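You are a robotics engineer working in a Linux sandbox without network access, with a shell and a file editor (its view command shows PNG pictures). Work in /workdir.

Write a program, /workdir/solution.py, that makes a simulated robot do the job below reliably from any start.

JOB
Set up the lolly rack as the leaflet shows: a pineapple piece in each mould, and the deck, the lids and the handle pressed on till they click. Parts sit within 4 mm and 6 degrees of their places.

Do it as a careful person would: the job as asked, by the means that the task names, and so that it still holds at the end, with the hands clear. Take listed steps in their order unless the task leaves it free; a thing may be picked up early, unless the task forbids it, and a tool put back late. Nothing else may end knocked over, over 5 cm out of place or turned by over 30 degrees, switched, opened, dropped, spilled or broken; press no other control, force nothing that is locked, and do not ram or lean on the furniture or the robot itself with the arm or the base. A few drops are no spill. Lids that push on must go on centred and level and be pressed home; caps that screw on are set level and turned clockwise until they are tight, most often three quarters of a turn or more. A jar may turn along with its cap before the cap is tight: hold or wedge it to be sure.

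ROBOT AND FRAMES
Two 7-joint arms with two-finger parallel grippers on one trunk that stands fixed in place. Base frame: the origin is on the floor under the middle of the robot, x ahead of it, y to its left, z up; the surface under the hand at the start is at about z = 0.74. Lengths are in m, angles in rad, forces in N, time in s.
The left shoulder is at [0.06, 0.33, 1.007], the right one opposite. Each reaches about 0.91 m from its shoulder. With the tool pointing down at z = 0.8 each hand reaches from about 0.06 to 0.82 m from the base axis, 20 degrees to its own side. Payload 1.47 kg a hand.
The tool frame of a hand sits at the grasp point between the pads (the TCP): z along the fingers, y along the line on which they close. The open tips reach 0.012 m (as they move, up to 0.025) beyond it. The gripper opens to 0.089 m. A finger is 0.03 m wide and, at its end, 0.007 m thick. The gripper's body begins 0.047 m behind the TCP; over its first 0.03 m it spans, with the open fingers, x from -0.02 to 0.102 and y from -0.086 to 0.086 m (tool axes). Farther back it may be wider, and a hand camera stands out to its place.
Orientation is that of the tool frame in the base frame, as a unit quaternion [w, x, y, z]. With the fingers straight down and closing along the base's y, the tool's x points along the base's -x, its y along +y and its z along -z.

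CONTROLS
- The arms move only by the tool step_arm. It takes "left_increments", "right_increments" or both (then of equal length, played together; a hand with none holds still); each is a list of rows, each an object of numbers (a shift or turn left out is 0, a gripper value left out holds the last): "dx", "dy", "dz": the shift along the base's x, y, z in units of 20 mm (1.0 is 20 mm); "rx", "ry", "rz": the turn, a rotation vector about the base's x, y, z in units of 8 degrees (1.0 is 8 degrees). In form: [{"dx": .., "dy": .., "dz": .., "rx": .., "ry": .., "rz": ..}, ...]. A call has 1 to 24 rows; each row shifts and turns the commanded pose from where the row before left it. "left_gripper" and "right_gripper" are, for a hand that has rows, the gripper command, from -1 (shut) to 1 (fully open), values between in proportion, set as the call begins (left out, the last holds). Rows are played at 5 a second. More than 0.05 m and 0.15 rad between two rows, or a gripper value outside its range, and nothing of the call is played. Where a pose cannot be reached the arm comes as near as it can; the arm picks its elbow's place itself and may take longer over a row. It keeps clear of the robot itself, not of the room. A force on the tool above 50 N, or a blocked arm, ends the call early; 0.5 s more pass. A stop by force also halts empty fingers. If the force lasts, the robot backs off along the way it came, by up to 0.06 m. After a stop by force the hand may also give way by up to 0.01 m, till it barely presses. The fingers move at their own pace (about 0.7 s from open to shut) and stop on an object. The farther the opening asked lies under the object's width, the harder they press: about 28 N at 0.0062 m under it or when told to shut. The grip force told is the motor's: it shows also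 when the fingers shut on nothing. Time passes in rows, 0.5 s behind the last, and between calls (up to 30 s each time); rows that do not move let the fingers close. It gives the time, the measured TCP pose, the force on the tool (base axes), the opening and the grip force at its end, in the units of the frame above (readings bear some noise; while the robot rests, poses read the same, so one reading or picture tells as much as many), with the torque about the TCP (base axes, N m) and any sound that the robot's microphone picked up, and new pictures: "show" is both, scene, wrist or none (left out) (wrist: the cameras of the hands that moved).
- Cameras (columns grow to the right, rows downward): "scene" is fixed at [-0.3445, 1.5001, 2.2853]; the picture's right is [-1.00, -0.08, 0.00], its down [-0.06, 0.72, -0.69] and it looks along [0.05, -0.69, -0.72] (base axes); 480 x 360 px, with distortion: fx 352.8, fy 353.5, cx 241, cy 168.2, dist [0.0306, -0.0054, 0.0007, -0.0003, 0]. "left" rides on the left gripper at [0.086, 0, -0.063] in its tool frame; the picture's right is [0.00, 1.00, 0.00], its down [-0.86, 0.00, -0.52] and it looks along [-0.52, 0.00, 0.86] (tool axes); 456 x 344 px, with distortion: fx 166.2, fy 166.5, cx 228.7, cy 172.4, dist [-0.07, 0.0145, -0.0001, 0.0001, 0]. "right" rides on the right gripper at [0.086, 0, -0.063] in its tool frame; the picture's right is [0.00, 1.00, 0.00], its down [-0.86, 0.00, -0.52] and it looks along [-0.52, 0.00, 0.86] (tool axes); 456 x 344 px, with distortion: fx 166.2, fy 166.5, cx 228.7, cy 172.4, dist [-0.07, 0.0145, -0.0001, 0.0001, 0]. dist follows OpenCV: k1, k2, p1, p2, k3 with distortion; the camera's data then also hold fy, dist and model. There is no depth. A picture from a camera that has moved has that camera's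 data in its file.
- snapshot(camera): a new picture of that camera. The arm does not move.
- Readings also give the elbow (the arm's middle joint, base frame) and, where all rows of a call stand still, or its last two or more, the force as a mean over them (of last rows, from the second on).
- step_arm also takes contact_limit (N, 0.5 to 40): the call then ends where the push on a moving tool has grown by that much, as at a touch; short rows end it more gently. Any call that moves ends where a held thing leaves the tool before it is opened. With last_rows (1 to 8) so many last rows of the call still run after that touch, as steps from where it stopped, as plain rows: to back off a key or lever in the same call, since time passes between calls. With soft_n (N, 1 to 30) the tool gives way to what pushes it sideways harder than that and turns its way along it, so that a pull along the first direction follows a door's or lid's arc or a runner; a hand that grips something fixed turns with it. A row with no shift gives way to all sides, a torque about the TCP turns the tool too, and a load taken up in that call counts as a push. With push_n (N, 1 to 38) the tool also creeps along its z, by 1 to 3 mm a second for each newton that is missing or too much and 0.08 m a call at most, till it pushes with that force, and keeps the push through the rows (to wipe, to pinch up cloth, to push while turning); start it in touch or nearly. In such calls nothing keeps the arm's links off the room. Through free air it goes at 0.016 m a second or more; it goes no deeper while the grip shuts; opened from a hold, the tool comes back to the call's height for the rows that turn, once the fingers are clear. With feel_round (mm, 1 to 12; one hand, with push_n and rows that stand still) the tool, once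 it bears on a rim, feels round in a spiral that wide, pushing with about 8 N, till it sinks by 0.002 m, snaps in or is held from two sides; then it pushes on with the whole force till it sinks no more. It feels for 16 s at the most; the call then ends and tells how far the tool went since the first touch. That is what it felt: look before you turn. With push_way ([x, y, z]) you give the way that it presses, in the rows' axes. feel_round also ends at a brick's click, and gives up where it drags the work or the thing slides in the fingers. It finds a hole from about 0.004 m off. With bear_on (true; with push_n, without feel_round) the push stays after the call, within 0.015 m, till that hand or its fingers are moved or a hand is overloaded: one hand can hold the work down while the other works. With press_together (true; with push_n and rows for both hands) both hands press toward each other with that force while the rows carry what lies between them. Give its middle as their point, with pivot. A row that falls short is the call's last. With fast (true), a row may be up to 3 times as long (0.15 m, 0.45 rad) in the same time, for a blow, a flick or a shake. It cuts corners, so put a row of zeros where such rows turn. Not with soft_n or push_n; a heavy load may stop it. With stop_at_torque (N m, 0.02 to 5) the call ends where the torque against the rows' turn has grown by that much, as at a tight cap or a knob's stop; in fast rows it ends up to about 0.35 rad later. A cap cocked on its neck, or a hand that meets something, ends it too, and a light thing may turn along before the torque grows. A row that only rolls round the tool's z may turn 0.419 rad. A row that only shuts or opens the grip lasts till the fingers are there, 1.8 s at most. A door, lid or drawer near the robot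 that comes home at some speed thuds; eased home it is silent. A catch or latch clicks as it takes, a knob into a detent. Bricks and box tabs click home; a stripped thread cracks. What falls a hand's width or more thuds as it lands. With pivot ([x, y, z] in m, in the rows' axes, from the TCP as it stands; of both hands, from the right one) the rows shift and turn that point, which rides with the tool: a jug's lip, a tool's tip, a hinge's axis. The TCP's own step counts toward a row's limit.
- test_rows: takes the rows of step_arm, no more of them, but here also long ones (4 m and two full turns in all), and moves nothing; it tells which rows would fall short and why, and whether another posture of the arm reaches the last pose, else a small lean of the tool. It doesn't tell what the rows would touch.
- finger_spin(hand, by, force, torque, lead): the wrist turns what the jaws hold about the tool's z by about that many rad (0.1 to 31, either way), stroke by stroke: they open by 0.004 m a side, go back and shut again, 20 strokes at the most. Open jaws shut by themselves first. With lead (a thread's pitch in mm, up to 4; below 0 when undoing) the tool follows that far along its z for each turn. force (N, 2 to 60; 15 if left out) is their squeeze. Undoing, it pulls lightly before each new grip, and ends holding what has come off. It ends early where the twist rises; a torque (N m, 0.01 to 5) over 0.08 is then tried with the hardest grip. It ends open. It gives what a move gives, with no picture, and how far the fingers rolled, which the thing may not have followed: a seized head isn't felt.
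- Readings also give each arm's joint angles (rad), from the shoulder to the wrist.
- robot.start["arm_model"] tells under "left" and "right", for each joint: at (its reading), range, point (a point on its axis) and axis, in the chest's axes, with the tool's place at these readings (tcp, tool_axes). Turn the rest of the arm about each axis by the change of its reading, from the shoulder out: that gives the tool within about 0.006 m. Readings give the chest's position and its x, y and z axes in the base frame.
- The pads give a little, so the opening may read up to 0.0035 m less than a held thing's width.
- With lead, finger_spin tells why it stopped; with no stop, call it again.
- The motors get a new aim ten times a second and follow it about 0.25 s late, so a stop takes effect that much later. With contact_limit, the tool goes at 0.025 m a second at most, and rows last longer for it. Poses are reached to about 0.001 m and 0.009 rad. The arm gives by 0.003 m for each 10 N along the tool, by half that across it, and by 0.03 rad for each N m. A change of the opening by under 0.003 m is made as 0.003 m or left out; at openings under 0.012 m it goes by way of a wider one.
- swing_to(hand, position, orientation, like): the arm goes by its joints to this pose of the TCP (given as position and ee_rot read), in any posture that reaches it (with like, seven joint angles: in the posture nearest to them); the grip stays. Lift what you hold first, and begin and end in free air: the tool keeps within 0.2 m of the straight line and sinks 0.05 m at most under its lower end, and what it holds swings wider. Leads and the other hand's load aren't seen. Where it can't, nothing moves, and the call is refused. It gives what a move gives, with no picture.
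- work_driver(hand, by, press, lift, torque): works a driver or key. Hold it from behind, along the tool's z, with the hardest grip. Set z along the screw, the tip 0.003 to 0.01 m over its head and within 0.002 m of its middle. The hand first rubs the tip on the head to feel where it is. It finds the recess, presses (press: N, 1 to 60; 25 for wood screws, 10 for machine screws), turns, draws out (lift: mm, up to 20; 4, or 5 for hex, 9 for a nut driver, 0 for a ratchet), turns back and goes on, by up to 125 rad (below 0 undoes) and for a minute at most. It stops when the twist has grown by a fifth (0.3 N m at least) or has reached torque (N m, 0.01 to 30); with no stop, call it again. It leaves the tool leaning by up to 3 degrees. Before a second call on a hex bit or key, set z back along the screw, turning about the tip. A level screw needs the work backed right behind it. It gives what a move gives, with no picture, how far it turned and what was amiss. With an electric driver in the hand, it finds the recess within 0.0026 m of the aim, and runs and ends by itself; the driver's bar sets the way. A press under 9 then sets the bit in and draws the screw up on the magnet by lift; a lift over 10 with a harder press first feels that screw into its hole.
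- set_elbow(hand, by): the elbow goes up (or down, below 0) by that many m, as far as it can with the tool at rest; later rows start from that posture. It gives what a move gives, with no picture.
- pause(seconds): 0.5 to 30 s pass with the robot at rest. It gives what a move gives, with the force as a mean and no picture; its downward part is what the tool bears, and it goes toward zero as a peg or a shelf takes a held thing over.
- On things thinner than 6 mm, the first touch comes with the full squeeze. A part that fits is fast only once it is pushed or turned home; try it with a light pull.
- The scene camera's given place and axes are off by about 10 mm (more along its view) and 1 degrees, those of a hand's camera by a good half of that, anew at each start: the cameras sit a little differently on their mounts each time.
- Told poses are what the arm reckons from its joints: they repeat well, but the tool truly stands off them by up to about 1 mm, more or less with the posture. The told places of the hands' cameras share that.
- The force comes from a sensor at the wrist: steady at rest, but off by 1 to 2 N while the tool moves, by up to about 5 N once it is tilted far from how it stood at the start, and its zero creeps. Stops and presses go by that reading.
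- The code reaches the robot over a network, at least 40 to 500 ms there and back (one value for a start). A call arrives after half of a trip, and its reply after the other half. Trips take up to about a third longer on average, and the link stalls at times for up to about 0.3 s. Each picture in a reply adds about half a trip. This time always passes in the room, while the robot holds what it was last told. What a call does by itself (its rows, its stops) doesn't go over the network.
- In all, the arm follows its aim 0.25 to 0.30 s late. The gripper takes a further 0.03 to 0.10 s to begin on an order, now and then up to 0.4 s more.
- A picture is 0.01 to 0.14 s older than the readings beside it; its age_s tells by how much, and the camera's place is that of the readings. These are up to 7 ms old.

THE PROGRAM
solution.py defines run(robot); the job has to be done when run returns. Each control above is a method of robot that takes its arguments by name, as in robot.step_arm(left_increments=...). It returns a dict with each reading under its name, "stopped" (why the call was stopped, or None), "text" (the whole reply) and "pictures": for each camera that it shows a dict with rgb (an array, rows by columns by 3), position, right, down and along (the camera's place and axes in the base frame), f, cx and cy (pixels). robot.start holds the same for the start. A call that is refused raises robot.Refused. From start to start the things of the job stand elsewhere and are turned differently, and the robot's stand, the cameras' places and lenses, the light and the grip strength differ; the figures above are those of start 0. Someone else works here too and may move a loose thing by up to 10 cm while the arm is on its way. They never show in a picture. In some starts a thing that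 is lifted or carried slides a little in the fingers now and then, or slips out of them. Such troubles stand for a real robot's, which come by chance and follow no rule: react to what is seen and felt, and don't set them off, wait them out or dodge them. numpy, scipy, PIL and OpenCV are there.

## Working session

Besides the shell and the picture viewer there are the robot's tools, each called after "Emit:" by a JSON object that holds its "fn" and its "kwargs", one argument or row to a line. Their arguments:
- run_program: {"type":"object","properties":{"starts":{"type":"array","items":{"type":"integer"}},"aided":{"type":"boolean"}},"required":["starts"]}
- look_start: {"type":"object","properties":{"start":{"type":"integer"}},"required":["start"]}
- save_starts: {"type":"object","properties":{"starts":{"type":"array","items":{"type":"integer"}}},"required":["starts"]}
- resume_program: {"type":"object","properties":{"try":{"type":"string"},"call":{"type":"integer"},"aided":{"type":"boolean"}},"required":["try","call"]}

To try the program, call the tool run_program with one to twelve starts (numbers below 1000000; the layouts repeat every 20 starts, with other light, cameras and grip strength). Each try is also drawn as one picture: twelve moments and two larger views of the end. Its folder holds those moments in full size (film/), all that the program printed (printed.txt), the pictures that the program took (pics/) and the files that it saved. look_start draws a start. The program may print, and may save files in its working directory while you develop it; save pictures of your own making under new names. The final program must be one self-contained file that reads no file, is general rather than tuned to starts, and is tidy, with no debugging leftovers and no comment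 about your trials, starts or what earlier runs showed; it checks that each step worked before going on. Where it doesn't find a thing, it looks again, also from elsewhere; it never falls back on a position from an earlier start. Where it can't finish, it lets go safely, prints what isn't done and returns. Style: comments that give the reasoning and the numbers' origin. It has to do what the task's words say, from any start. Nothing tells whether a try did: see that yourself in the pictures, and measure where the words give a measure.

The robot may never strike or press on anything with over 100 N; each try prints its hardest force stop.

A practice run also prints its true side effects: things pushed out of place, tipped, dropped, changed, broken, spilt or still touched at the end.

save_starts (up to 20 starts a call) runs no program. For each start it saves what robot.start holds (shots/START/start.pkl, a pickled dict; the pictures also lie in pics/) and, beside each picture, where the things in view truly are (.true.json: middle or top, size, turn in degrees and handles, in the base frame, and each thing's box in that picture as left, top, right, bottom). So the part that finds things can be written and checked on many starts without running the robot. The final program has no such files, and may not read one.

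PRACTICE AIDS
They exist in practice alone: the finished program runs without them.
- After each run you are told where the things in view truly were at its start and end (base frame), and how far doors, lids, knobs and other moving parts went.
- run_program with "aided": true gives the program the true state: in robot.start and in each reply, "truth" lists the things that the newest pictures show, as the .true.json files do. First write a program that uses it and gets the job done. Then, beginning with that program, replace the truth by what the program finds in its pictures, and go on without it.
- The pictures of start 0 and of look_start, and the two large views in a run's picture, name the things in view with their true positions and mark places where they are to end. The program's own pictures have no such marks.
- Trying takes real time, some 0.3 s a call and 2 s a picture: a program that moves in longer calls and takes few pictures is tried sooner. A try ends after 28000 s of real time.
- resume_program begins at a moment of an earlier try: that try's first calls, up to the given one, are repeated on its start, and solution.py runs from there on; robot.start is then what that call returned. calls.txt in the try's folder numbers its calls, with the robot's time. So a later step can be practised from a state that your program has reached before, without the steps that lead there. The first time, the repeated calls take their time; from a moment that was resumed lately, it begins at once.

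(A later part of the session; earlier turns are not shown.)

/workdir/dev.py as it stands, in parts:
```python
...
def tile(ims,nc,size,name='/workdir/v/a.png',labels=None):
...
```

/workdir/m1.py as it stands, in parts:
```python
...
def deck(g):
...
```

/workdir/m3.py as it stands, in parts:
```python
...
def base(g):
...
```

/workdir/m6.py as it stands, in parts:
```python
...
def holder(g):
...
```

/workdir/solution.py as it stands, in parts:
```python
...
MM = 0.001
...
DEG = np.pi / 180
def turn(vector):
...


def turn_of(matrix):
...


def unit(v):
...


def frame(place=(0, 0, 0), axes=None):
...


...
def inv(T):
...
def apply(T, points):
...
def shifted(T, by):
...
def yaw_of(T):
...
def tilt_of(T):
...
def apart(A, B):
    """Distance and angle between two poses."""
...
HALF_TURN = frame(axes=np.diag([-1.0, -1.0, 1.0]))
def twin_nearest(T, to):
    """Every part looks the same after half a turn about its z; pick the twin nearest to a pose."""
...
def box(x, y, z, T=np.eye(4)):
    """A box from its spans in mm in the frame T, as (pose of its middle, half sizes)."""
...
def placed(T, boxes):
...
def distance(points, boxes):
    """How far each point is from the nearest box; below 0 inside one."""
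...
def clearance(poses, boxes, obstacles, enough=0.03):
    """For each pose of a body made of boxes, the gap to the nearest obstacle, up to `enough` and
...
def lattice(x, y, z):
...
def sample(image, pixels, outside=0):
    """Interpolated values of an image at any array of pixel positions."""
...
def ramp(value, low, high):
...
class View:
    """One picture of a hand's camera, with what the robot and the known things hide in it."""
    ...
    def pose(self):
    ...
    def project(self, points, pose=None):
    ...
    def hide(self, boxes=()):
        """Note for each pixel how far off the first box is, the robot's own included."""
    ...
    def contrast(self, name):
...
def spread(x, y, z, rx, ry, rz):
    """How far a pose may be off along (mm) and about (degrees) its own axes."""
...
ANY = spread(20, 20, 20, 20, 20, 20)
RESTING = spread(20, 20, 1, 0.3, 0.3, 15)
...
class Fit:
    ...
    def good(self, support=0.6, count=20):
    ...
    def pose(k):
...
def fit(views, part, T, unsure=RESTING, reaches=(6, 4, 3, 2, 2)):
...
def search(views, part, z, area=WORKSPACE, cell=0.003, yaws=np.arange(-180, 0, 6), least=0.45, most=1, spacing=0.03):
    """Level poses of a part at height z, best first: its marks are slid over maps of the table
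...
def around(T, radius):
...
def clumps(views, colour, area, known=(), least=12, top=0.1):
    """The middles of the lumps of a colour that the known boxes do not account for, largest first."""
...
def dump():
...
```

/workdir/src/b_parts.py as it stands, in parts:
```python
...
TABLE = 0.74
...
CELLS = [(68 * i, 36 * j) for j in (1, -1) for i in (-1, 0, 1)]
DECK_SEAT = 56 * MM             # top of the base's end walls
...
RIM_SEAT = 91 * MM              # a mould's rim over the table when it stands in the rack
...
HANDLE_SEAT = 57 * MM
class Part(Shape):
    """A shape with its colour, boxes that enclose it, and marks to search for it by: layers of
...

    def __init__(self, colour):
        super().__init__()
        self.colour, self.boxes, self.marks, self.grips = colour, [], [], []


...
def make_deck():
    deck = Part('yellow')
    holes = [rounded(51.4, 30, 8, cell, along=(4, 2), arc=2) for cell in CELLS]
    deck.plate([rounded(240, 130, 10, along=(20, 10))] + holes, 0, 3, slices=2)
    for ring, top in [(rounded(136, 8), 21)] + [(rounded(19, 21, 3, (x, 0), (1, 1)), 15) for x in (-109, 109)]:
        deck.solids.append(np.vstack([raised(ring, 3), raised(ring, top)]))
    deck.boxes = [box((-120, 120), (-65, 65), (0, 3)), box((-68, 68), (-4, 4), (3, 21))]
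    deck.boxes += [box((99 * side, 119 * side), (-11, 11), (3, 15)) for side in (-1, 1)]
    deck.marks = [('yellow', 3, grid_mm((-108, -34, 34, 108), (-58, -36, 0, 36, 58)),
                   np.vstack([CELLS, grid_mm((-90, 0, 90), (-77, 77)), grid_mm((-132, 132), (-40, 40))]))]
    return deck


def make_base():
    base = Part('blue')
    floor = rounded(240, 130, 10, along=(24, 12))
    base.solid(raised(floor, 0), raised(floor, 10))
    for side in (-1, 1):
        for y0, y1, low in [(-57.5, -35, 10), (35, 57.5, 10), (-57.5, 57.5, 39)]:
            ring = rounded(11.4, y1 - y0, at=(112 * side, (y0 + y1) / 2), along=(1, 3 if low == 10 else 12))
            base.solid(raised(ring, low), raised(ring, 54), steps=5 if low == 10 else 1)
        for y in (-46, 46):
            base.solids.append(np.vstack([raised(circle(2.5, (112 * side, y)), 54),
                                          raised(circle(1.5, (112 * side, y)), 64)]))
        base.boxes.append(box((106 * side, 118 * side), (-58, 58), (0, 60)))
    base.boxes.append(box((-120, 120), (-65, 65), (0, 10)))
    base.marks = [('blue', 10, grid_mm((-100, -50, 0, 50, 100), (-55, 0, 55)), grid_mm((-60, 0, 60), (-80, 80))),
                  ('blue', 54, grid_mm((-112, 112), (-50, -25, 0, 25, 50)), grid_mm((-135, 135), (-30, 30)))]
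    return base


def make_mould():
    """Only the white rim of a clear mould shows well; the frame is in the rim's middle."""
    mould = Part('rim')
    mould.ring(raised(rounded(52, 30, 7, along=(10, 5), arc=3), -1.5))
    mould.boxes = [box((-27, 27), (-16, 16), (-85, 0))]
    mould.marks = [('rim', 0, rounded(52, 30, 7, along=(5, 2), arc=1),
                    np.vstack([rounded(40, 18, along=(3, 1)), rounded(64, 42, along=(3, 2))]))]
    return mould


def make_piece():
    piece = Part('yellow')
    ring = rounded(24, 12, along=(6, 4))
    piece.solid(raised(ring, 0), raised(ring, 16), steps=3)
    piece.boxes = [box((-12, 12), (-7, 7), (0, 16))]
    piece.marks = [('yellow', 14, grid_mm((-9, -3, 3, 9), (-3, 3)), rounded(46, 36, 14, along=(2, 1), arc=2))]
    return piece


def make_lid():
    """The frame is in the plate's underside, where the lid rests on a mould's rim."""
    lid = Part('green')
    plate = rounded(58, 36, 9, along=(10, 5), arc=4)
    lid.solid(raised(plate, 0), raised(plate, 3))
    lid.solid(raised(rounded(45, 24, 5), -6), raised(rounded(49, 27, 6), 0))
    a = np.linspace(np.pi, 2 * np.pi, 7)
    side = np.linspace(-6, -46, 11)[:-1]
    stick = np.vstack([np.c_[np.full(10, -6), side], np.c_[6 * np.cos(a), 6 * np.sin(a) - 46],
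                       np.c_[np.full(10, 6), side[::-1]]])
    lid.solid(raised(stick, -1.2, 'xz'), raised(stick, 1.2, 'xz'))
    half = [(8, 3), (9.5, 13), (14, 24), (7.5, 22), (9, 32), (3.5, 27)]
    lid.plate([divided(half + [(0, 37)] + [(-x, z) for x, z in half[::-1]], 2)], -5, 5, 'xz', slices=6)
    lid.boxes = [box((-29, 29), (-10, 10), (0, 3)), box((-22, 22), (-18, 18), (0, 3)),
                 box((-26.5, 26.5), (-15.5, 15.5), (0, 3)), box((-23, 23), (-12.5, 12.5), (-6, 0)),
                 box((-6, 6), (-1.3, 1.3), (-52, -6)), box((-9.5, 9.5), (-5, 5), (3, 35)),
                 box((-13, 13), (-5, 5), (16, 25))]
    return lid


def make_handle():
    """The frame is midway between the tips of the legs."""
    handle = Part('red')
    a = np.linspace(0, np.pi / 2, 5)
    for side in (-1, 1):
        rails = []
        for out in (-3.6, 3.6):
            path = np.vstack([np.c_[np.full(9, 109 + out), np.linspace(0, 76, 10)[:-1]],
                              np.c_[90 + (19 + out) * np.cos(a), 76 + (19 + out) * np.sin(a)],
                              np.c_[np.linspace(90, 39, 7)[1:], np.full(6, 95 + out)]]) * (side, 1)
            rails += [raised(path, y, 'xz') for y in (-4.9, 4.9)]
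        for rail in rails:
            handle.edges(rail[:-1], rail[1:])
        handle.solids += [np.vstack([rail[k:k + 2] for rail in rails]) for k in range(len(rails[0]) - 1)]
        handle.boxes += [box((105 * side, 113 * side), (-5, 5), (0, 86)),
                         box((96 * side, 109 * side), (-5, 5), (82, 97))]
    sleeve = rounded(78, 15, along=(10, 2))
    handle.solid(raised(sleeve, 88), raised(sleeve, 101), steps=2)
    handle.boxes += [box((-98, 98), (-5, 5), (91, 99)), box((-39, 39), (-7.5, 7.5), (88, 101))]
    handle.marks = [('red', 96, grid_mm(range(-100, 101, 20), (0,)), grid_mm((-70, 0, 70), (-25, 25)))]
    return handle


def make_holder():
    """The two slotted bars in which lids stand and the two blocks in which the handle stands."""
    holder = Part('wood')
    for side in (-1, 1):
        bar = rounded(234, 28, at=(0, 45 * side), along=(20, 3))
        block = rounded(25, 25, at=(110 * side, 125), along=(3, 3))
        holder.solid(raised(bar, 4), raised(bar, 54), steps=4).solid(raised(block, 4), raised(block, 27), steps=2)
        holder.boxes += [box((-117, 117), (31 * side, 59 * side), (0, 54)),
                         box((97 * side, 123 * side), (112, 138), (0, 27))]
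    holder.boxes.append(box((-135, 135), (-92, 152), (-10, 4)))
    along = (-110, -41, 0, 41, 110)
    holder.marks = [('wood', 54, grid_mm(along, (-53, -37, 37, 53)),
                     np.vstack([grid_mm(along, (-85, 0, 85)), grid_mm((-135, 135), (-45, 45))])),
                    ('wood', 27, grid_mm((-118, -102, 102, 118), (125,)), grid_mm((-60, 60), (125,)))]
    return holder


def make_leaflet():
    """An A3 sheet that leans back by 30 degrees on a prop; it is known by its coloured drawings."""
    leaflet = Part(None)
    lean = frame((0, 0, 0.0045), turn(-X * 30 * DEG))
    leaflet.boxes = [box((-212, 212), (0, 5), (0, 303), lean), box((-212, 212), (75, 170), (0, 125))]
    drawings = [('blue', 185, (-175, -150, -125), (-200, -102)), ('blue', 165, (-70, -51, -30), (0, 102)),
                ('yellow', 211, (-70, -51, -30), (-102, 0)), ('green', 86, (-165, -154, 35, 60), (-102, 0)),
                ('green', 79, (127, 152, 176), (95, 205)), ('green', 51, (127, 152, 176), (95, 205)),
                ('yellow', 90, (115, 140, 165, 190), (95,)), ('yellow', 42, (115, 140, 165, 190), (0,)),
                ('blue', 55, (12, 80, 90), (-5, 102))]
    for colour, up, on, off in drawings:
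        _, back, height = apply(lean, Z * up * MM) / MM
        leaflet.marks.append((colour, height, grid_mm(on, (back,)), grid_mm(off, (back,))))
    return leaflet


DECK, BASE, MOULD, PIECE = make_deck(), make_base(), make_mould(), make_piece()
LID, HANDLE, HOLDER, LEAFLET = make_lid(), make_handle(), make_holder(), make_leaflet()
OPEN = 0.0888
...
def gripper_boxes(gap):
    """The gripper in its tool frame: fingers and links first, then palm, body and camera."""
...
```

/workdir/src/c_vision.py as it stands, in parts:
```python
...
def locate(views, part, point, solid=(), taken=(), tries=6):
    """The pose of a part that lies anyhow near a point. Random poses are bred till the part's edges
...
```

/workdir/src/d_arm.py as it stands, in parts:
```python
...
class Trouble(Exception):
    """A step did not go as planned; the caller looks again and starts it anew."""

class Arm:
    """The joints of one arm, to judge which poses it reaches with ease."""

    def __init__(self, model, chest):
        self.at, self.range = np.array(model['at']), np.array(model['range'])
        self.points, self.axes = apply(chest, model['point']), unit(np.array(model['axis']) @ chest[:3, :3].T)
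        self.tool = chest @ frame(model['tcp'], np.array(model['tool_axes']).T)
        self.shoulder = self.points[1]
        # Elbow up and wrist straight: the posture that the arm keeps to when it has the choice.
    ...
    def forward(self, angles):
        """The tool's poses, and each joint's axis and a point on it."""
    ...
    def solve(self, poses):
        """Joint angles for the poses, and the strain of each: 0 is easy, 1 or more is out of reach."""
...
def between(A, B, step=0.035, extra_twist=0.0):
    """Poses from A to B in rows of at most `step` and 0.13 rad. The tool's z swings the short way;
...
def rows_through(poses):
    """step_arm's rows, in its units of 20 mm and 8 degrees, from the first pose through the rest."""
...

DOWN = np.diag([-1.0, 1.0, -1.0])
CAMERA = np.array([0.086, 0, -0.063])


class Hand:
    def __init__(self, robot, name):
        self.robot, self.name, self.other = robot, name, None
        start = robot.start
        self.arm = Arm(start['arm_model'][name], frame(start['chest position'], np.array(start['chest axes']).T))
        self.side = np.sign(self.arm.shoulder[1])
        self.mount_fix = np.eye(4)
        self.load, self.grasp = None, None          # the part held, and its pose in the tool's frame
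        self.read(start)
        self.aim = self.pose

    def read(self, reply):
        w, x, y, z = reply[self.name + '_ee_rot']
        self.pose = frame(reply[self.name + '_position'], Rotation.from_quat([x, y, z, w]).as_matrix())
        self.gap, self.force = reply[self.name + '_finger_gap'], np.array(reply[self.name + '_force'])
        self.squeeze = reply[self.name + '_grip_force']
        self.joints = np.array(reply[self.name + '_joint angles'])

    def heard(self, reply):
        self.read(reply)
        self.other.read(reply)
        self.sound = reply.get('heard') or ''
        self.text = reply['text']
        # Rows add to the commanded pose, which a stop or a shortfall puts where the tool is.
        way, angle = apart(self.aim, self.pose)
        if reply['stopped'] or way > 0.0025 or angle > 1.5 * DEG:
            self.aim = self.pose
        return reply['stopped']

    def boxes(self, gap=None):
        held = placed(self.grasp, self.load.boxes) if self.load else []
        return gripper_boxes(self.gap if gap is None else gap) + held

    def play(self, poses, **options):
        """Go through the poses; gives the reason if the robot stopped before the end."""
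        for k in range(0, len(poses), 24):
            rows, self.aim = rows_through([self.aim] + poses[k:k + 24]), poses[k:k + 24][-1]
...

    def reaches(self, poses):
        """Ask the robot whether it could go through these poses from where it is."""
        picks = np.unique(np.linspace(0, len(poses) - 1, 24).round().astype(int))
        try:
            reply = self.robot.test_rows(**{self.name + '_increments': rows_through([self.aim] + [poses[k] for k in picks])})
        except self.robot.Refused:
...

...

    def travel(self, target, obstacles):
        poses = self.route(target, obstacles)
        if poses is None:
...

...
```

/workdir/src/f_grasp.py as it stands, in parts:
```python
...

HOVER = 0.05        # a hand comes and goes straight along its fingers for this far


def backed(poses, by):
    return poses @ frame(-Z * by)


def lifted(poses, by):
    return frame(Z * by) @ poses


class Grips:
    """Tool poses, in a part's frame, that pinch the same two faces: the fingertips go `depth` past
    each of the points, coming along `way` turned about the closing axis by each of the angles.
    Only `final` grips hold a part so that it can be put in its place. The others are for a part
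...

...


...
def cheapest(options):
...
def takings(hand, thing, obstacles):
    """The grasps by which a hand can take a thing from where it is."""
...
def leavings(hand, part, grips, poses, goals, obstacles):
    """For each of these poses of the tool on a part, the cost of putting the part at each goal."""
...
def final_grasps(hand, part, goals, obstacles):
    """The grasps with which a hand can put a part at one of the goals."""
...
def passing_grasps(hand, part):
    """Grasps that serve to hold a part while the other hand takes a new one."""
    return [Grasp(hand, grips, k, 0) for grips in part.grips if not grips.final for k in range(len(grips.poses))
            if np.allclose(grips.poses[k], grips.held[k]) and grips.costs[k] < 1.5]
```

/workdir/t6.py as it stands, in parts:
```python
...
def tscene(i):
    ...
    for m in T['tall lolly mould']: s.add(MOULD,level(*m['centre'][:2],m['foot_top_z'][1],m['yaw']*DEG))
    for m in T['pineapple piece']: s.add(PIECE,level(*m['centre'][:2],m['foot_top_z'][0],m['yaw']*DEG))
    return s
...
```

View /workdir/v/a.png

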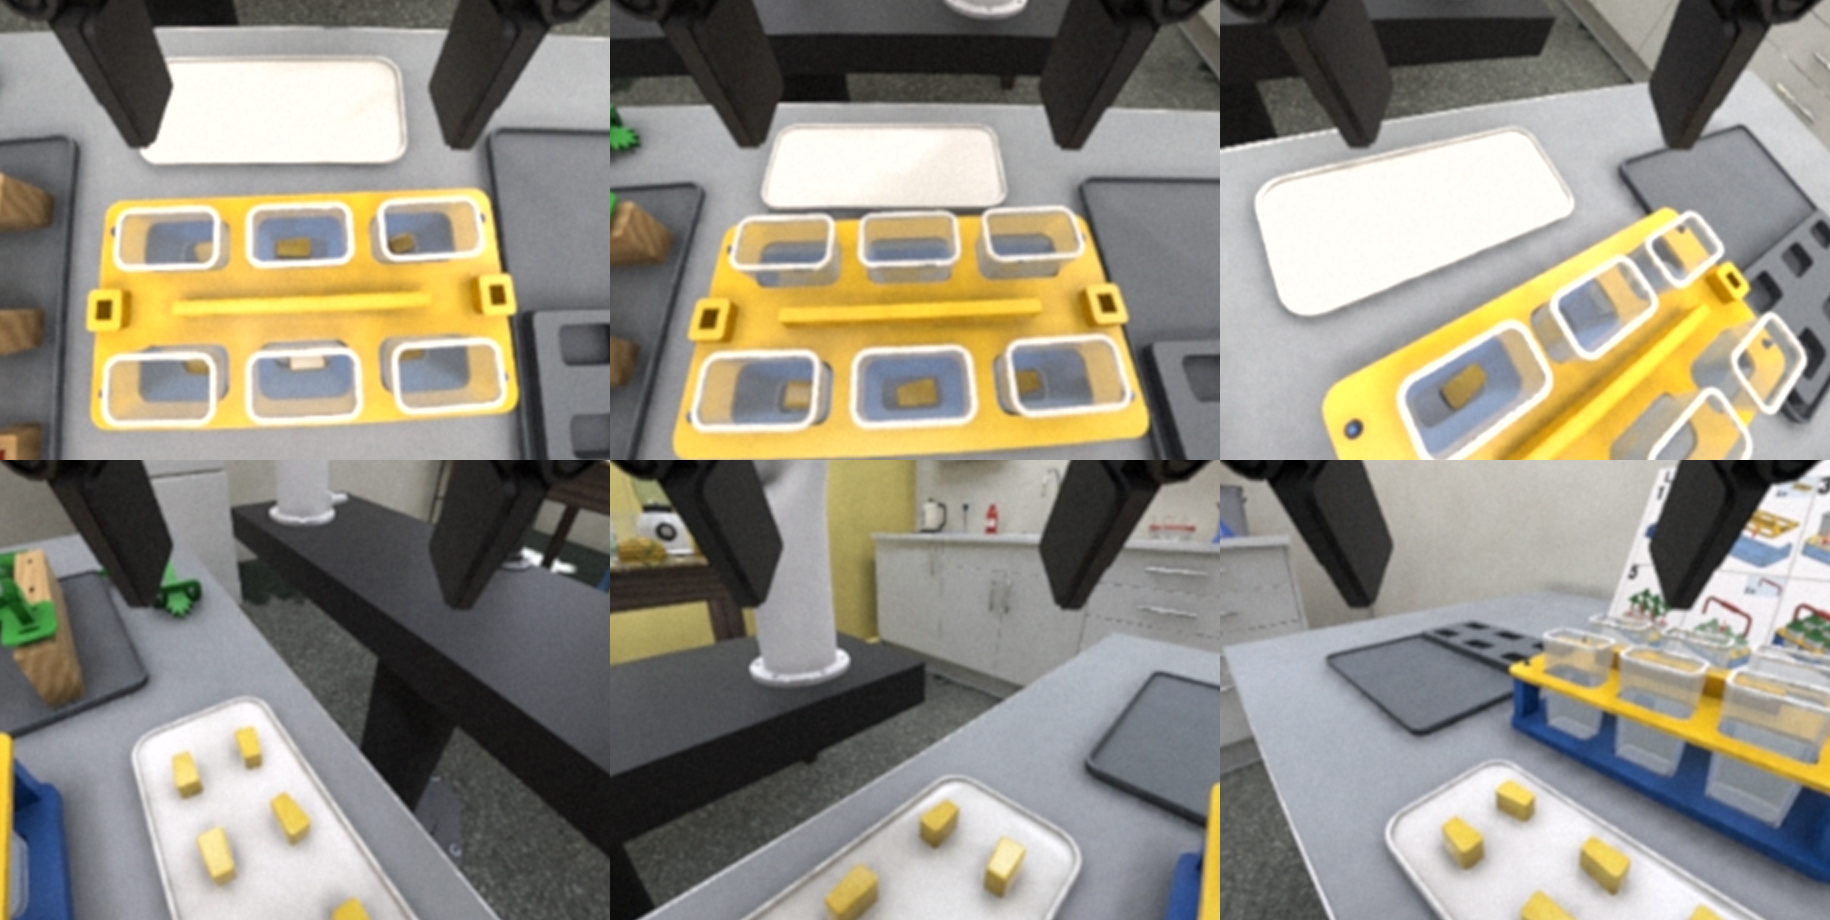

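```bash
cd /workdir && python - <<'E'
s=open('/workdir/src/d_arm.py').read()
a=s.index("DOWN = np.diag")
s=s[:a]+'''DOWN = np.diag([-1.0, 1.0, -1.0])
CAMERA = np.array([0.086, 0, -0.063])
# Stiffness of the joints in N m per rad, from how far the tool gives under a known push.
STIFFNESS = np.array([700, 700, 650, 650, 70, 70, 70])


class Hand:
    def __init__(self, robot, name):
        self.robot, self.name, self.other = robot, name, None
        start = robot.start
        self.arm = Arm(start['arm_model'][name], frame(start['chest position'], np.array(start['chest axes']).T))
        self.side = np.sign(self.arm.shoulder[1])
        self.mount_fix = np.eye(4)
        # The part held, the grips that hold it, and the tool's pose in the part's frame.
        self.load, self.grips, self.held = None, None, None
        self.sounds = ''
        self.read(start)
        self.aim = self.pose

    def read(self, reply):
        w, x, y, z = reply[self.name + '_ee_rot']
        self.pose = frame(reply[self.name + '_position'], Rotation.from_quat([x, y, z, w]).as_matrix())
        self.gap, self.squeeze = reply[self.name + '_finger_gap'], reply[self.name + '_grip_force']
        self.wrench = np.r_[reply[self.name + '_force'], reply[self.name + '_ft_torque']]
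        self.joints = np.array(reply[self.name + '_joint angles'])

    @property
    def load_pose(self):
        return self.pose @ inv(self.held)

    def boxes(self):
        return gripper_boxes(self.gap) + (placed(inv(self.held), self.load.boxes) if self.load else [])

    def send(self, poses, **options):
        """One call of step_arm through the poses; gives the reason if it stopped early."""
        rows, self.aim = rows_through([self.aim] + poses), poses[-1]
        reply = self.robot.step_arm(**{self.name + '_increments': rows}, **options)
        self.sounds += reply.get('heard') or ''
        if reply['stopped']:            # rows add to the commanded pose, which a stop puts where the tool is
            self.read(reply)
            self.aim = self.pose
        for hand in (self, self.other):
            hand.read(reply)
        for hand in (self, self.other):
            if hand.load and (hand.gap < max(hand.grips.width - 0.012, 0.001) or hand.squeeze < 0.6):
                raise Slipped(hand)
        return reply['stopped']

    def play(self, poses, **options):
        for k in range(0, len(poses), 24):
            stopped = self.send(poses[k:k + 24], **options)
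            way, angle = apart(self.aim, self.pose)
            if way > 0.0025 or angle > 1.5 * DEG:       # it fell short
                self.aim = self.pose
            if stopped:
                return stopped
        return None

    def follow(self, poses, **options):
        """Go through the poses, with two still rows to settle, and make sure of the arrival."""
        stopped = self.play(poses + poses[-1:] * 2, **options)
        for _ in range(2):
            way, angle = apart(self.pose, poses[-1])
            if stopped or way > 0.03 or way < 0.0015 and angle < 0.8 * DEG:
                break
            self.aim = self.pose
            stopped = self.play(between(self.aim, poses[-1], 0.005) + poses[-1:] * 2, **options)
        way, angle = apart(self.pose, poses[-1])
        if stopped or way > 0.004 or angle > 2.5 * DEG:
            raise Trouble(f'the {self.name} hand did not get there: {stopped or "out of reach"}')

    def straight(self, target, step=0.012, **options):
        self.follow(between(self.aim, target, step), **options)

    def open_to(self, gap):
        """The command runs in proportion from -1 (shut) to 1 (open)."""
        self.play([self.aim], **{self.name + '_gripper': float(np.clip(2 * gap / OPEN - 1, -1, 1))})

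    def pinch(self, part, grips):
        """Shut the fingers and make sure that they hold something of the right width. Fruit dents
        from about 7 N; asking for 1.7 mm less than its width gives about 4 N."""
        asked = grips.width - 0.0017 if part is PIECE else 0
        self.open_to(asked)
        while self.squeeze < 1.5 and asked > 0.011:
            asked -= 0.003
            self.open_to(asked)
        if self.squeeze < 1.5 or self.gap < 0.001 or abs(self.gap - grips.width) > 0.004 and part is not PIECE:
            raise Trouble(f'the {self.name} hand did not get hold of the {part.name}')

    def let_go(self, grips):
        """Open and draw back along the fingers."""
        self.load = None
        self.open_to(grips.opening)
        self.play(between(self.aim, backed(self.aim, HOVER), 0.01) + [backed(self.aim, HOVER)] * 2)

    def press(self, point, idle):
        """Push the held part straight down through a point, harder by steps, till it clicks. The
        joints are springs, so a command straight down would also push sideways and drag the rack:
        the command leads the tool by just as much as the springs give under the wanted force."""
        rest, self.sounds = self.pose, ''
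        for force in (12, 24, 32, 38, 43, 46):
            T, axes, points = (value[0] for value in self.arm.forward(self.joints[None]))
            jacobian = np.c_[np.cross(axes, T[:3, 3] - points), axes]
            wanted = force * np.r_[Z, np.cross(point - self.pose[:3, 3], Z)]
            lead = jacobian.T @ (jacobian @ (self.wrench - idle - wanted) / STIFFNESS)
            lead += np.r_[rest[:2, 3] - self.pose[:2, 3], 0, turn_of(rest[:3, :3] @ self.pose[:3, :3].T)]
            target = frame(self.aim[:3, 3] + lead[:3], turn(lead[3:]) @ self.aim[:3, :3])
            clicked = 'snap' in self.sounds
            if self.send(between(self.aim, target, 0.003) + [target] * 2) or clicked:
                break
        self.send(between(self.aim, self.pose, 0.005) + [self.pose] * 2)
        return 'snap' in self.sounds

'''+s[s.index("    def reaches(self, poses):"):]
s=s.replace('''class Arm:''','''class Slipped(Trouble):
    def __init__(self, hand):
        super().__init__(f'the {hand.load.name} slipped from the {hand.name} hand')
        hand.load.last_seen, hand.load = hand.load_pose[:3, 3], None


class Arm:''')
s=s.replace('''    def travel(self, target, obstacles):
        poses = self.route(target, obstacles)''','''    def travel(self, target, obstacles, then=()):
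        poses = self.route(target, obstacles, then)''')
s=s.replace('''DOWN = np.diag([-1.0, 1.0, -1.0])
''','''def backed(poses, by):
    return poses @ frame(-Z * by)


def lifted(poses, by):
    return frame(Z * by) @ poses


HOVER = 0.05        # a hand comes and goes straight along its fingers for this far
DOWN = np.diag([-1.0, 1.0, -1.0])
''')
open('/workdir/src/d_arm.py','w').write(s)

s=open('/workdir/src/f_grasp.py').read()
a=s.index("HOVER = 0.05");b=s.index("class Grips:")
s=s[:a]+s[b:]
s=s.replace("if np.allclose(grips.poses[k], grips.held[k]) and grips.costs[k] < 1.5]","if np.allclose(grips.poses[k], grips.held[k]) and grips.costs[k] < 1.3 and grips.poses[k, 2, 2] > 0.15]")
open('/workdir/src/f_grasp.py','w').write(s)

s=open('/workdir/src/b_parts.py').read()
s=s.replace('''    def __init__(self, colour):
        super().__init__()
        self.colour, self.boxes, self.marks, self.grips = colour, [], [], []''','''    def __init__(self, name, colour):
        super().__init__()
        self.name, self.colour, self.boxes, self.marks, self.grips = name, colour, [], [], []
        self.last_seen = None''')
for a,b in [("deck = Part(","deck"),("base = Part(","base"),("mould = Part(","mould"),("piece = Part(","pineapple piece"),("lid = Part(","lid"),("handle = Part(","handle"),("holder = Part(","holder"),("leaflet = Part(","leaflet")]:
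    s=s.replace(a,a+repr(b)+", ")
open('/workdir/src/b_parts.py','w').write(s)
E
cat > src/e_scene.py <<'E'


# ------------------------------------------------------------------------------------------------
# Keeping track of the things on the table
# ------------------------------------------------------------------------------------------------

class Thing:
    """A part on the table. One that belongs to the rack also has its seat in the base's frame."""

    def __init__(self, part, pose, seat=None):
        self.part, self.pose, self.seat = part, pose, seat

    @property
    def boxes(self):
        return placed(self.pose, self.part.boxes)


# Loose parts stand up to 105 mm tall, so above this slab the hand is safe before they are known.
CLUTTER = box((100, 1200), (-800, 1000), (0, 110), frame(Z * TABLE))
# The leaflet stands behind the work; till it is found, the hands keep out of all that room.
BACKDROP = box((680, 1200), (-800, 1000), (0, 290), frame(Z * TABLE))


def viewing_axes():
    leans = [np.zeros(3)] + [axis * angle * DEG for axis in (X, -X, Y, -Y) for angle in (18, 36, 54)]
    return np.array([turn(Z * yaw * DEG) @ DOWN @ turn(lean) for yaw in range(0, 360, 15) for lean in leans])


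VIEWING_AXES = viewing_axes()
# Lines of sight in the tool's axes that pass clear of the fingers and of the picture's rim.
SIGHT_LINES = unit(np.array([(-0.325, 0, 1), (0, 0, 1), (-0.1, 0.35, 1), (-0.1, -0.35, 1)]))


class Scene:
    def __init__(self, robot):
        self.things = []
        self.hands = self.left, self.right = Hand(robot, 'left'), Hand(robot, 'right')
        self.left.other, self.right.other = self.right, self.left

    def add(self, part, pose, seat=None):
        self.things.append(Thing(part, pose, seat))
        return self.things[-1]

    def all(self, part):
        return [thing for thing in self.things if thing.part is part]

    def loose(self, part):
        return [thing for thing in self.all(part) if thing.seat is None]

    def obstacles(self, *but):
        return [b for thing in self.things if thing not in but for b in thing.boxes]

    def keep_off(self):
        """Obstacles for moves that have no need to come near the table."""
        return self.obstacles() + [CLUTTER] + ([] if self.all(LEAFLET) else [BACKDROP])

    def screens(self, *but):
        """What blocks a camera's sight, but for some things or hands' loads. Moulds are clear."""
        held = [Thing(hand.load, hand.load_pose) for hand in self.hands if hand.load and hand not in but]
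        return [b for thing in self.things + held if thing not in but and thing.part is not MOULD for b in thing.boxes]

    def screened(self, views, *but):
        return [view.hide(self.screens(*but)) for view in views]

    def park(self, hand):
        rest = frame((0.33, 0.5 * hand.side, 1.08), turn(Z * hand.side * 90 * DEG) @ DOWN)
        if apart(hand.pose, rest)[0] > 0.02:
            hand.travel(rest, self.keep_off())

    def free_hand(self, point):
        """The empty hand that is nearer to a point, with the other one out of its way."""
        hand = min(self.hands, key=lambda hand: np.linalg.norm(hand.arm.shoulder - point) + bool(hand.load))
        self.park(hand.other)
        if hand.gap < OPEN - 0.005:
            hand.open_to(OPEN)
        return hand

    def look(self, hand, point, earlier=(), near=0.2, but=(), steep=62, within=25, turned=0.0):
        """A view of a point from about `near` away and `steep` degrees above, from another side than
        the earlier views. With `turned`, the hand should also be turned otherwise than it was then."""
        axes, lines, ranges = (a.ravel() for a in np.indices((len(VIEWING_AXES), len(SIGHT_LINES), 3)))
        axes, ranges = VIEWING_AXES[axes], near * np.array([1, 1.25, 1.6])[ranges]
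        sight = (axes @ SIGHT_LINES[lines, :, None])[..., 0]
        eyes = point - sight * ranges[:, None]
        poses = np.tile(np.eye(4), (len(axes), 1, 1))
        poses[:, :3, :3], poses[:, :3, 3] = axes, eyes - axes @ CAMERA

        def turned_from(T):
            return np.arccos(np.clip(((axes * T[:3, :3]).sum((1, 2)) - 1) / 2, -1, 1))
        cost = 0.35 * turned_from(hand.pose) + 2 * (ranges / near - 1) + 0.15 * (lines > 0)
        cost += ((np.arcsin(np.minimum(-sight[:, 2], 1)) / DEG - steep) / within) ** 2 + 0.4 * (1 + axes[:, 2, 2])
        for view in earlier:
            angle = np.arccos(np.clip(sight @ unit(point - view.pose[:3, 3]), -1, 1))
            cost += 2.5 * ramp(-angle, -45 * DEG, 0) + turned * ramp(-turned_from(view.tool), -90 * DEG, 0)
        cost[poses[:, 2, 3] < TABLE + 0.14] = np.inf
        order = np.argsort(cost)[:1500]
        poses, eyes, cost = poses[order], eyes[order], cost[order]
        strain, other = hand.arm.solve(poses)[1], placed(hand.other.pose, gripper_boxes(hand.other.gap))
        cost += strain + 99 * (strain > 0.9) + 99 * (clearance(poses, hand.boxes(), self.keep_off() + other) < 0.025)
        sight = point + np.linspace(0.15, 1, 18)[:, None, None] * (eyes - point)
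        cost += 3 * (distance(sight, self.screens(hand, *but) + other) < 0.003).any(0)
        for k in np.argsort(cost)[:12]:
            way = hand.route(poses[k], self.keep_off()) if cost[k] < 99 else None
            if way:
                hand.follow(way)
                return hand.view().hide(self.screens(*but))
        raise Trouble(f'the {hand.name} camera cannot be brought to look at {point.round(2)}')

    def inspect(self, hand, point, count, **options):
        views = []
        while len(views) < count:
            views.append(self.look(hand, point, views, **options))
        return views
E
cat > src/g_find.py <<'E'


# ------------------------------------------------------------------------------------------------
# Finding the things
# ------------------------------------------------------------------------------------------------

SLIGHT = spread(3, 3, 3, 4, 4, 4)
SLID = spread(3, 3, 0.3, 0.2, 0.2, 2)
RING = [0.19 * np.array([np.cos(a), np.sin(a), 0]) for a in np.radians([180, 90, 270, 135, 225, 0, 45, 315])]
# Least share of a part's outline that has to show for it to count as found. Real parts give 0.7 and
# more, shadows and drawings under 0.35; rims are thin lines, which also turn up by chance, and
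# the pieces are cut unevenly.
DECK.support, MOULD.support, PIECE.support, LID.support, HANDLE.support = 0.55, 0.75, 0.25, 0.55, 0.55


def needed(found, part):
    if not found:
        raise Trouble(f'the {part.name} is not to be seen')
    return found[0]


class Finder(Scene):
    def survey(self, attempt):
        """Find what stays in place, and calibrate both cameras: their told mounts are off by up to
        15 mm, but many views of a known shape agree only when the mount is right."""
        self.things, views = [], {hand: [hand.view().hide()] for hand in self.hands}
        for hand, ys in ((self.left, (0.2, 0.5)), (self.right, (0.05, -0.25))):
            hand.mount_fix = np.eye(4)
            self.park(hand.other)
            for y in ys:
                views[hand].append(self.look(hand, np.array([0.55 + 0.05 * attempt, y, TABLE]), views[hand], near=0.38))
        views = views[self.left] + views[self.right]
        leaflet = self.add(LEAFLET, needed(search(views, LEAFLET, TABLE, cell=0.006, yaws=np.arange(-130, -49, 4), least=0.15), LEAFLET))
        views = self.screened(views)
        deck, self.base, self.holder = (
            self.add(part, needed(search(views, part, z, cell=0.005, yaws=np.arange(-180, end, 6), least=0.25), part))
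            for part, z, end in ((DECK, TABLE + 0.004, 0), (BASE, TABLE, 0), (HOLDER, TABLE, 180)))
        self.base.seat = np.eye(4)
        views += self.calibrate(self.right, {self.base: 5}) if False else []
        views += self.calibrate(self.left, {deck: 4, self.base: 3}, RESTING)
        views += self.calibrate(self.right, {self.base: 5}, spread(1, 1, 1, 0.2, 0.2, 0.3))

        close = self.inspect(self.right, self.holder.pose[:3, 3] + 0.02 * Z, 5, near=0.27, but=[self.holder])
        rough = needed(search(close, HOLDER, TABLE, around(self.holder.pose, 0.08), yaws=np.arange(-180, 180, 3), least=0.2), HOLDER)
        seen = fit(close, HOLDER, rough, RESTING, (10, 6, 4, 3, 2))
        self.holder.pose = needed(seen.good(0.35) and [seen.pose], HOLDER)
        views = self.screened(views + close, leaflet)
        leaflet.pose = needed(search(views, LEAFLET, TABLE, around(leaflet.pose, 0.06),
                                     yaws=yaw_of(leaflet.pose) / DEG + np.arange(-14, 15, 2), least=0.1), LEAFLET)
        self.spot_in_holder(close)
        # The moulds come on a tray behind the deck's, the fruit on a plate in front of the base.
        self.usual = {DECK: deck.pose[:3, 3], MOULD: deck.pose[:3, 3] + 0.19 * X, PIECE: self.base.pose[:3, 3] - 0.17 * X,
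                      LID: self.holder.pose[:3, 3] - 0.04 * X, HANDLE: apply(self.holder.pose, 0.125 * Y)}

    def calibrate(self, hand, counts, unsure):
        self.park(hand.other)
        aside = list(counts) + [self.holder]
        views = [view for thing, count in counts.items()
                 for view in self.inspect(hand, thing.pose[:3, 3] + 0.01 * Z, count, near=0.21, but=aside, turned=2)]
        for reaches in ((14, 10, 6, 4), (3, 2, 2)):
            fits = fit_together(self.screened(views, *aside), [(thing.part, thing.pose, unsure) for thing in counts], reaches, hand)
            for thing, seen in zip(counts, fits):
                thing.pose = seen.pose
        if not all(seen.good(0.5, 100) for seen in fits):
            raise Trouble(f'the {hand.name} camera could not be calibrated')
        return views

    def note(self, part, seen):
        """Take a fit for a loose part if it is good and not one that is known already."""
        new = all(apart(thing.pose, seen.pose)[0] > 0.012 for thing in self.all(part))
        return new and seen.good(part.support) and self.add(part, seen.pose)

    def spot_in_holder(self, views):
        """The handle in its blocks, and the lids that stand in the bars' slots."""
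        for part, places in ((HANDLE, [(0, 125, 4)]), (LID, product((-82, 0, 82), (-45, 45), [60]))):
            self.screened(views)
            for place in places:
                self.note(part, fit(views, part, self.holder.pose @ frame(np.array(place) * MM), SLIGHT, (4, 3, 2)))

    def spot_upright(self, part, views, point):
        z, cell, least = {DECK: (0.004, 0.004, 0.3), MOULD: (0.087, 0.002, 0.2), PIECE: (0.004, 0.0015, 0.4)}[part]
        for rough in search(views, part, TABLE + z, around(frame(point), 0.2), cell, least=least, most=16, spacing=0.02):
            seen = fit(views, part, rough, spread(5, 5, 4 if part is MOULD else 1.5, 0.3, 0.3, 12), (4, 3, 2, 2))
            if distance(apply(seen.pose, part.points), self.screens()).min() > 0:
                self.note(part, seen)

    def spot_tumbled(self, part, views, point, wanted):
        """Go up to each lump of the part's colour and find how the part lies there."""
        tried = [(pose, half + 0.015) for thing in self.all(LEAFLET) for pose, half in thing.boxes]
        for _ in range(wanted + 3):
            known = [b for thing in self.things if thing.part.colour == part.colour for b in thing.boxes]
            lumps = clumps(self.screened(views), part.colour, around(frame(point), 0.3), known + tried)
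            if not lumps or len(self.loose(part)) >= wanted:
                return
            close = self.inspect(self.free_hand(lumps[0]), lumps[0], 3, near=0.19)
            rough = locate(close + views, part, lumps[0], self.screens(*self.all(part)), known)
            if not self.note(part, fit(close, part, rough.pose, ANY, (3, 2, 2))):
                tried.append((frame(lumps[0]), np.full(3, 0.02)))

    def seek(self, part, wanted):
        """Look for loose parts of a kind: where one was last seen, where they come, then all round."""
        middles = [self.usual[part]] if part.last_seen is None else [part.last_seen, self.usual[part]]
        for point in middles + [middles[0] + step for step in RING]:
            if len(self.loose(part)) >= wanted:
                return
            point = np.r_[np.clip(point[:2], (0.25, -0.6), (0.9, 0.8)), TABLE + (0.085 if part is MOULD else 0.02)]
            try:
                views = self.inspect(self.free_hand(point), point, 4, near=0.26 if part is LID else 0.21)
                if part in (LID, HANDLE):
                    self.spot_in_holder(views)
                else:
                    self.spot_upright(part, views, point)
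                if part is not MOULD:
                    self.spot_tumbled(part, views, point, wanted)
            except Trouble as trouble:
                print(f'looking on elsewhere: {trouble}')

    def anchor(self):
        """The part of the rack that shows best where the rack stands."""
        return next((deck for deck in self.all(DECK) if deck.seat is not None), self.base)

    def move_rack(self, anchor_pose):
        rack = anchor_pose @ inv(self.anchor().seat)
        for thing in self.things:
            if thing.seat is not None:
                thing.pose = rack @ thing.seat

    def check_rack(self, views):
        """Follow small shifts of the rack; if it is not where it was, find it and start anew."""
        anchor = self.anchor()
        seen = fit(self.screened(views, anchor, self.base), anchor.part, anchor.pose, SLID, (4, 3, 2, 2))
        if seen.good(0.35, 25):
            return self.move_rack(seen.pose)
        rack = [thing for thing in self.things if thing.seat is not None]
        views = self.inspect(self.free_hand(anchor.pose[:3, 3]), anchor.pose[:3, 3], 4, near=0.28, steep=75, but=rack)
        rough = needed(search(views, anchor.part, anchor.pose[2, 3], around(anchor.pose, 0.14), least=0.15), anchor.part)
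        self.move_rack(twin_nearest(rough, anchor.pose))
        seen = fit(self.screened(views, anchor, self.base), anchor.part, anchor.pose, spread(8, 8, 0.3, 0.2, 0.2, 6))
        self.move_rack(seen.pose)
        raise Trouble('the rack was not where it had been')

    def check_load(self, hand, views):
        """Find the held part between the pads. It can slide along them and turn about the line on
        which they close, but hardly otherwise. Gives how far it was from where it was thought."""
        closing, before = np.abs(hand.held[:3, 1]), hand.load_pose
        unsure = spread(*(4 - 2.5 * closing), *(1.5 + 5 * closing))
        self.screened(views, hand)
        seen = max((fit(views, hand.load, before, unsure * wide, reaches) for wide, reaches in
                    ((1, (4, 3, 2, 2)), (2, (12, 8, 5, 3, 2)))), key=lambda seen: seen.support * seen.count)
        if not seen.good(0.45, 12):
            return None
        hand.held = inv(seen.pose) @ hand.pose
        return apart(before, seen.pose)
E
sed -i '/if False else \[\]/d' src/g_find.py
cat > src/h_job.py <<'E'


# ------------------------------------------------------------------------------------------------
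# The job
# ------------------------------------------------------------------------------------------------

def cells(height):
    return [frame((x * MM, y * MM, height)) for x, y in CELLS]


# The leaflet's steps, each a part and its seats in the base's frame. A piece is let go with its
# foot just inside a mould, as the fingers do not fit in.
STEPS = [(DECK, [frame(Z * DECK_SEAT)]), (MOULD, cells(RIM_SEAT)), (PIECE, cells(RIM_SEAT - 0.002)),
         (LID, cells(RIM_SEAT)), (HANDLE, [frame(Z * HANDLE_SEAT)])]
CLICKING = (DECK, LID, HANDLE)


class Job(Finder):
    def __init__(self, robot):
        super().__init__(robot)
        self.open_seats = {part: list(seats) for part, seats in STEPS}
        self.failed = []

    def goals(self, part):
        """Each open seat, both ways round."""
        return [self.base.pose @ seat @ twin for seat in self.open_seats[part] for twin in (np.eye(4), HALF_TURN)]

    def meetings(self, part, giving, obstacles):
        """Ways to a grasp for putting the part in; failing that, to one that lets the hands swap again."""
        taker, over, around_it = giving.hand.other, self.holder.pose[:3, 3], obstacles + [CLUTTER]
        return (meetings(part, giving, final_grasps(taker, part, self.goals(part), obstacles), over, around_it) or
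                meetings(part, giving, passing_grasps(taker, part), over, around_it))

    def choose(self, part):
        """Which loose part to take next, and how. Far moulds need a leaning hand, so they go first,
        while the rack has room for it; of the rest, what lies on top goes first."""
        def order(thing):
            return -np.linalg.norm(thing.pose[:3, 3] - self.left.arm.shoulder) if part is MOULD else -thing.pose[2, 3]

        options = []
        for thing in sorted(self.loose(part), key=order):
            obstacles = self.obstacles(thing)
            for hand in self.hands:
                grasps = takings(hand, thing, obstacles)
                for grasp in grasps:
                    grasp.cost += sum(0.5 + 2 * np.allclose(grasp.pose, tried.pose) for tried in self.failed
                                      if tried.hand is hand and tried.grips is grasp.grips)
                for grips in {grasp.grips for grasp in grasps if grasp.grips.final}:
                    some = [grasp for grasp in grasps if grasp.grips is grips]
                    costs = leavings(hand, part, grips, np.array([grasp.held for grasp in some]), self.goals(part), obstacles)
                    options += [(grasp.cost + cost, grasp) for grasp, cost in zip(some, costs.min(1)) if np.isfinite(cost)]
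                for grasp in cheapest(grasps)[:5]:
                    if min((cost for cost, _ in options), default=np.inf) > grasp.cost + 3.5:
                        options += [(grasp.cost + way.cost + (2.5 if way.grasp.grips.final else 6), grasp)
                                    for way in self.meetings(part, grasp, obstacles)[:1]]
            if min((cost for cost, _ in options), default=np.inf) < 5.5:
                break
        if not options:
            self.things = [thing for thing in self.things if thing not in self.loose(part)]
            raise Trouble(f'no {part.name} is to be had')
        return min(options, key=lambda option: option[0])[1]

    def take(self, grasp):
        hand, thing, part = grasp.hand, grasp.thing, grasp.thing.part
        self.failed.append(grasp)
        self.park(hand.other)
        hand.open_to(grasp.grips.opening)
        at = thing.pose @ grasp.pose
        hand.travel(backed(at, HOVER), self.obstacles(), then=[at, shifted(at, grasp.out)])
        # If anything fails from here on, the thing has to be found again.
        self.things.remove(thing)
        part.last_seen = thing.pose[:3, 3]
        unsure = SLIGHT if part is LID else spread(3, 3, 0.5, 0.3, 0.3, 4)
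        seen = fit(self.screened([hand.view()]), part, thing.pose, unsure, (4, 3, 2))
        if not seen.good(0.75 * part.support, 6):
            raise Trouble(f'the {part.name} is not where it was')
        at = seen.pose @ grasp.pose
        try:
            hand.straight(backed(at, 0.03))
            hand.straight(at, 0.005, contact_limit=6)
            hand.pinch(part, grasp.grips)
        except Trouble:
            hand.let_go(grasp.grips)
            raise
        hand.load, hand.grips, hand.held = part, grasp.grips, grasp.held
        if hand.play(between(hand.aim, shifted(at, grasp.out), 0.005), contact_limit=20):
            hand.play(between(hand.aim, at, 0.005), contact_limit=20)
            hand.let_go(grasp.grips)
            raise Trouble(f'the {part.name} does not come free')
        self.failed.pop()

    def hand_over(self, giver):
        taker, part = giver.other, giver.load
        self.park(taker)
        for way in self.meetings(part, giver, self.obstacles())[:6]:
            route = giver.route(way.pose @ giver.held, self.obstacles())
            if route:
                break
        else:
            raise Trouble(f'the hands find no way to pass the {part.name} on')
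        giver.follow(route)
        grasp, given = way.grasp, giver.grips
        taker.open_to(grasp.grips.opening)
        taker.travel(backed(way.pose @ grasp.held, HOVER), self.keep_off(), then=[way.pose @ grasp.held])
        off = self.check_load(giver, [giver.view(), taker.view()])
        at = giver.load_pose @ grasp.held
        if off is None or clearance(at, gripper_boxes(grasp.grips.opening), placed(giver.pose, gripper_boxes(giver.gap))) < 0.002:
            raise Trouble(f'the {part.name} has slid in the {giver.name} hand')
        try:
            taker.straight(backed(at, 0.035))
            taker.straight(at, 0.005, contact_limit=6)
            taker.pinch(part, grasp.grips)
        except Trouble:
            taker.let_go(grasp.grips)
            raise
        taker.load, taker.grips, taker.held = part, grasp.grips, grasp.held
        giver.let_go(given)
        self.check_load(taker, [giver.view(), taker.view()])

    def line_up(self, hand, seat, height, helped):
        """Measure the rack and the held part in the same views, so that the cameras' errors cancel,
        and bring the part over its seat. A side view by the other hand is the surer one."""
        if helped:
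            hand.other.open_to(OPEN)
            views = self.inspect(hand.other, (self.base.pose @ seat)[:3, 3] + 0.03 * Z, 2, near=0.24, steep=35,
                                 but=[hand] + [thing for thing in self.things if thing.seat is not None])
        else:
            views = [hand.view()]
        self.check_rack(views)
        if hand.load is not PIECE and self.check_load(hand, views) is None:
            if helped:
                raise Trouble(f'the {hand.load.name} does not show in the {hand.name} hand')
            return self.line_up(hand, seat, height, True)
        hand.straight(lifted(self.base.pose @ seat @ hand.held, height), 0.005, contact_limit=6)

    def put(self, hand, k):
        """Bring the held part to one of the goals, press it home, let go, and see that it sits."""
        part, seats = hand.load, self.open_seats[hand.load]
        seat = seats[k // 2] @ (HALF_TURN if k % 2 else np.eye(4))
        self.park(hand.other)
        at = self.base.pose @ seat @ hand.held
        hand.travel(lifted(at, part.rise + 0.005), self.obstacles(), then=[at])
        try:
            self.line_up(hand, seat, part.rise, part in (DECK, HANDLE))
            if part is HANDLE:
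                hand.straight(lifted(hand.aim, 0.022 - part.rise), 0.005, contact_limit=6)
                self.line_up(hand, seat, 0.018, True)
            at, idle = self.base.pose @ seat @ hand.held, hand.wrench
            depth = 0 if part is PIECE else 0.004
            hand.play(between(hand.aim, lifted(at, 0.01), 0.005) + between(lifted(at, 0.01), lifted(at, -depth), 0.002) +
                      [lifted(at, -depth)] * 2, contact_limit=5)
            # Parts come to rest up to 3 mm over their seats, and heights are known to about 2 mm.
            if hand.pose[2, 3] - at[2, 3] > 0.005:
                raise Trouble(f'the {part.name} caught on an edge')
            if part in CLICKING and not hand.press(hand.load_pose[:3, 3], idle):
                raise Trouble(f'the {part.name} did not click')
        except Trouble:
            hand.play(between(hand.aim, lifted(at, part.rise), 0.005), contact_limit=20)
            raise
        hand.let_go(hand.grips)
        part.last_seen = at[:3, 3]
        if not self.sits(hand, part, self.base.pose @ seat):
            raise Trouble(f'the {part.name} does not sit in its place')
        del seats[k // 2]
        if part is not PIECE:
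            self.add(part, self.base.pose @ seat, seat)

    def sits(self, hand, part, goal):
        if part is PIECE:
            # It lies on the mould's bottom, where it hides the blue base when seen from straight above.
            bottom = apply(goal, lattice(np.arange(-10, 11, 2), (-4, -2, 0, 2, 4), [-68]) * MM)
            view = self.look(hand, bottom.mean(0), near=0.27, steep=90, within=4, but=self.things)
            return (sample(view.contrast('wood'), view.project(bottom)) > 8).mean() > 0.15
        seen = fit(self.screened([hand.view()], self.base), part, goal, spread(2, 2, 1, 1.5, 1.5, 3), (4, 3, 2))
        way, angle = apart(seen.pose, goal)
        return seen.good(0.4, 8) and way < 0.004 and angle < 6 * DEG

    def advance(self, part):
        """The next move towards having one more of these parts in its place."""
        hand = next((hand for hand in self.hands if hand.load), None)
        if hand is None:
            self.seek(part, len(self.open_seats[part]))
            return self.take(self.choose(part))
        costs = leavings(hand, part, hand.grips, hand.held[None], self.goals(part), self.obstacles())[0]
        costs += [0.15 * apart(goal, hand.load_pose)[1] for goal in self.goals(part)]
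        if hand.grips.final and np.isfinite(costs.min()):
            return self.put(hand, costs.argmin())
        return self.hand_over(hand)

    def work(self):
        for attempt in range(3):
            try:
                self.survey(attempt)
                break
            except Trouble as trouble:
                print(f'looking again: {trouble}')
        else:
            raise Trouble('the set was not found on the table')
        self.assemble()

    def assemble(self):
        for part, _ in STEPS:
            while self.open_seats[part]:
                self.seat_one(part)

    def seat_one(self, part):
        count, self.failed = len(self.open_seats[part]), []
        for _ in range(14):
            try:
                self.advance(part)
            except Trouble as trouble:
                print(f'starting over: {trouble}')
            if len(self.open_seats[part]) < count:
                return
        raise Trouble(f'the {part.name} could not be put in')

    def stand_down(self):
        for hand in self.hands:
            try:
                self.park(hand)
            except Trouble as trouble:
                print(trouble)


def run(robot):
    job = Job(robot)
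    try:
        job.work()
    except Trouble as trouble:
        print(f'Given up: {trouble}.')
    job.stand_down()
    missing = [f'{len(seats)} x {part.name}' for part, seats in job.open_seats.items() if seats]
    print(f'Not in place: {", ".join(missing)}.' if missing else 'The rack is set up.')
E
cat > src/y_dev.py <<'E'


# ---- development only ----
import pickle as _pk, time as _time, io as _io, base64 as _b64, zlib as _zl, traceback as _tb, builtins as _bi, os as _os
_LOG = {'views': [], 'calls': 0, 'clock': 0, 'checks': {}, 'fits': [], 'troubles': []}
_lines = []
def pp(T): return '(%.1f %.1f %.1f y%.1f t%.1f)' % (*(T[:3, 3] * 1000), yaw_of(T) / DEG, tilt_of(T) / DEG)
def p6(T): return str(np.r_[T[:3, 3] * 1000, turn_of(T[:3, :3]) / DEG].round(1).tolist())
def log(*a):
    _lines.append('[v%d c%d %ds] ' % (len(_LOG['views']) - 1, _LOG['calls'], _LOG['clock']) + ' '.join(str(x) for x in a))
def print(*a):
    log('PRINT', *a); _LOG['troubles'].append(' '.join(map(str, a)))
_init = View.__init__
def _keep(self, picture, hand, robot_boxes):
    _init(self, picture, hand, robot_boxes); self.picture = {k: picture[k] for k in picture}
    self.number = len(_LOG['views']); self.gap = hand.gap; self.held = hand.held if hand.load else None
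    _LOG['views'].append(dict(self.picture, hand=hand.name, tp=self.tool[:3, 3], tR=self.tool[:3, :3], gap=hand.gap, robot=robot_boxes, grasp=self.held, fix=hand.mount_fix))
View.__init__ = _keep
_fit_together = fit_together
def fit_together(views, items, reaches=(6, 4, 3, 2, 2), calibrate=None):
    out = _fit_together(views, items, reaches, calibrate)
    who = [f.name for f in _tb.extract_stack()[:-1] if f.name not in ('fit', '<genexpr>', '<listcomp>', 'wrapped')][-1]
    for (part, T, _), f in zip(items, out):
        if who != 'locate':
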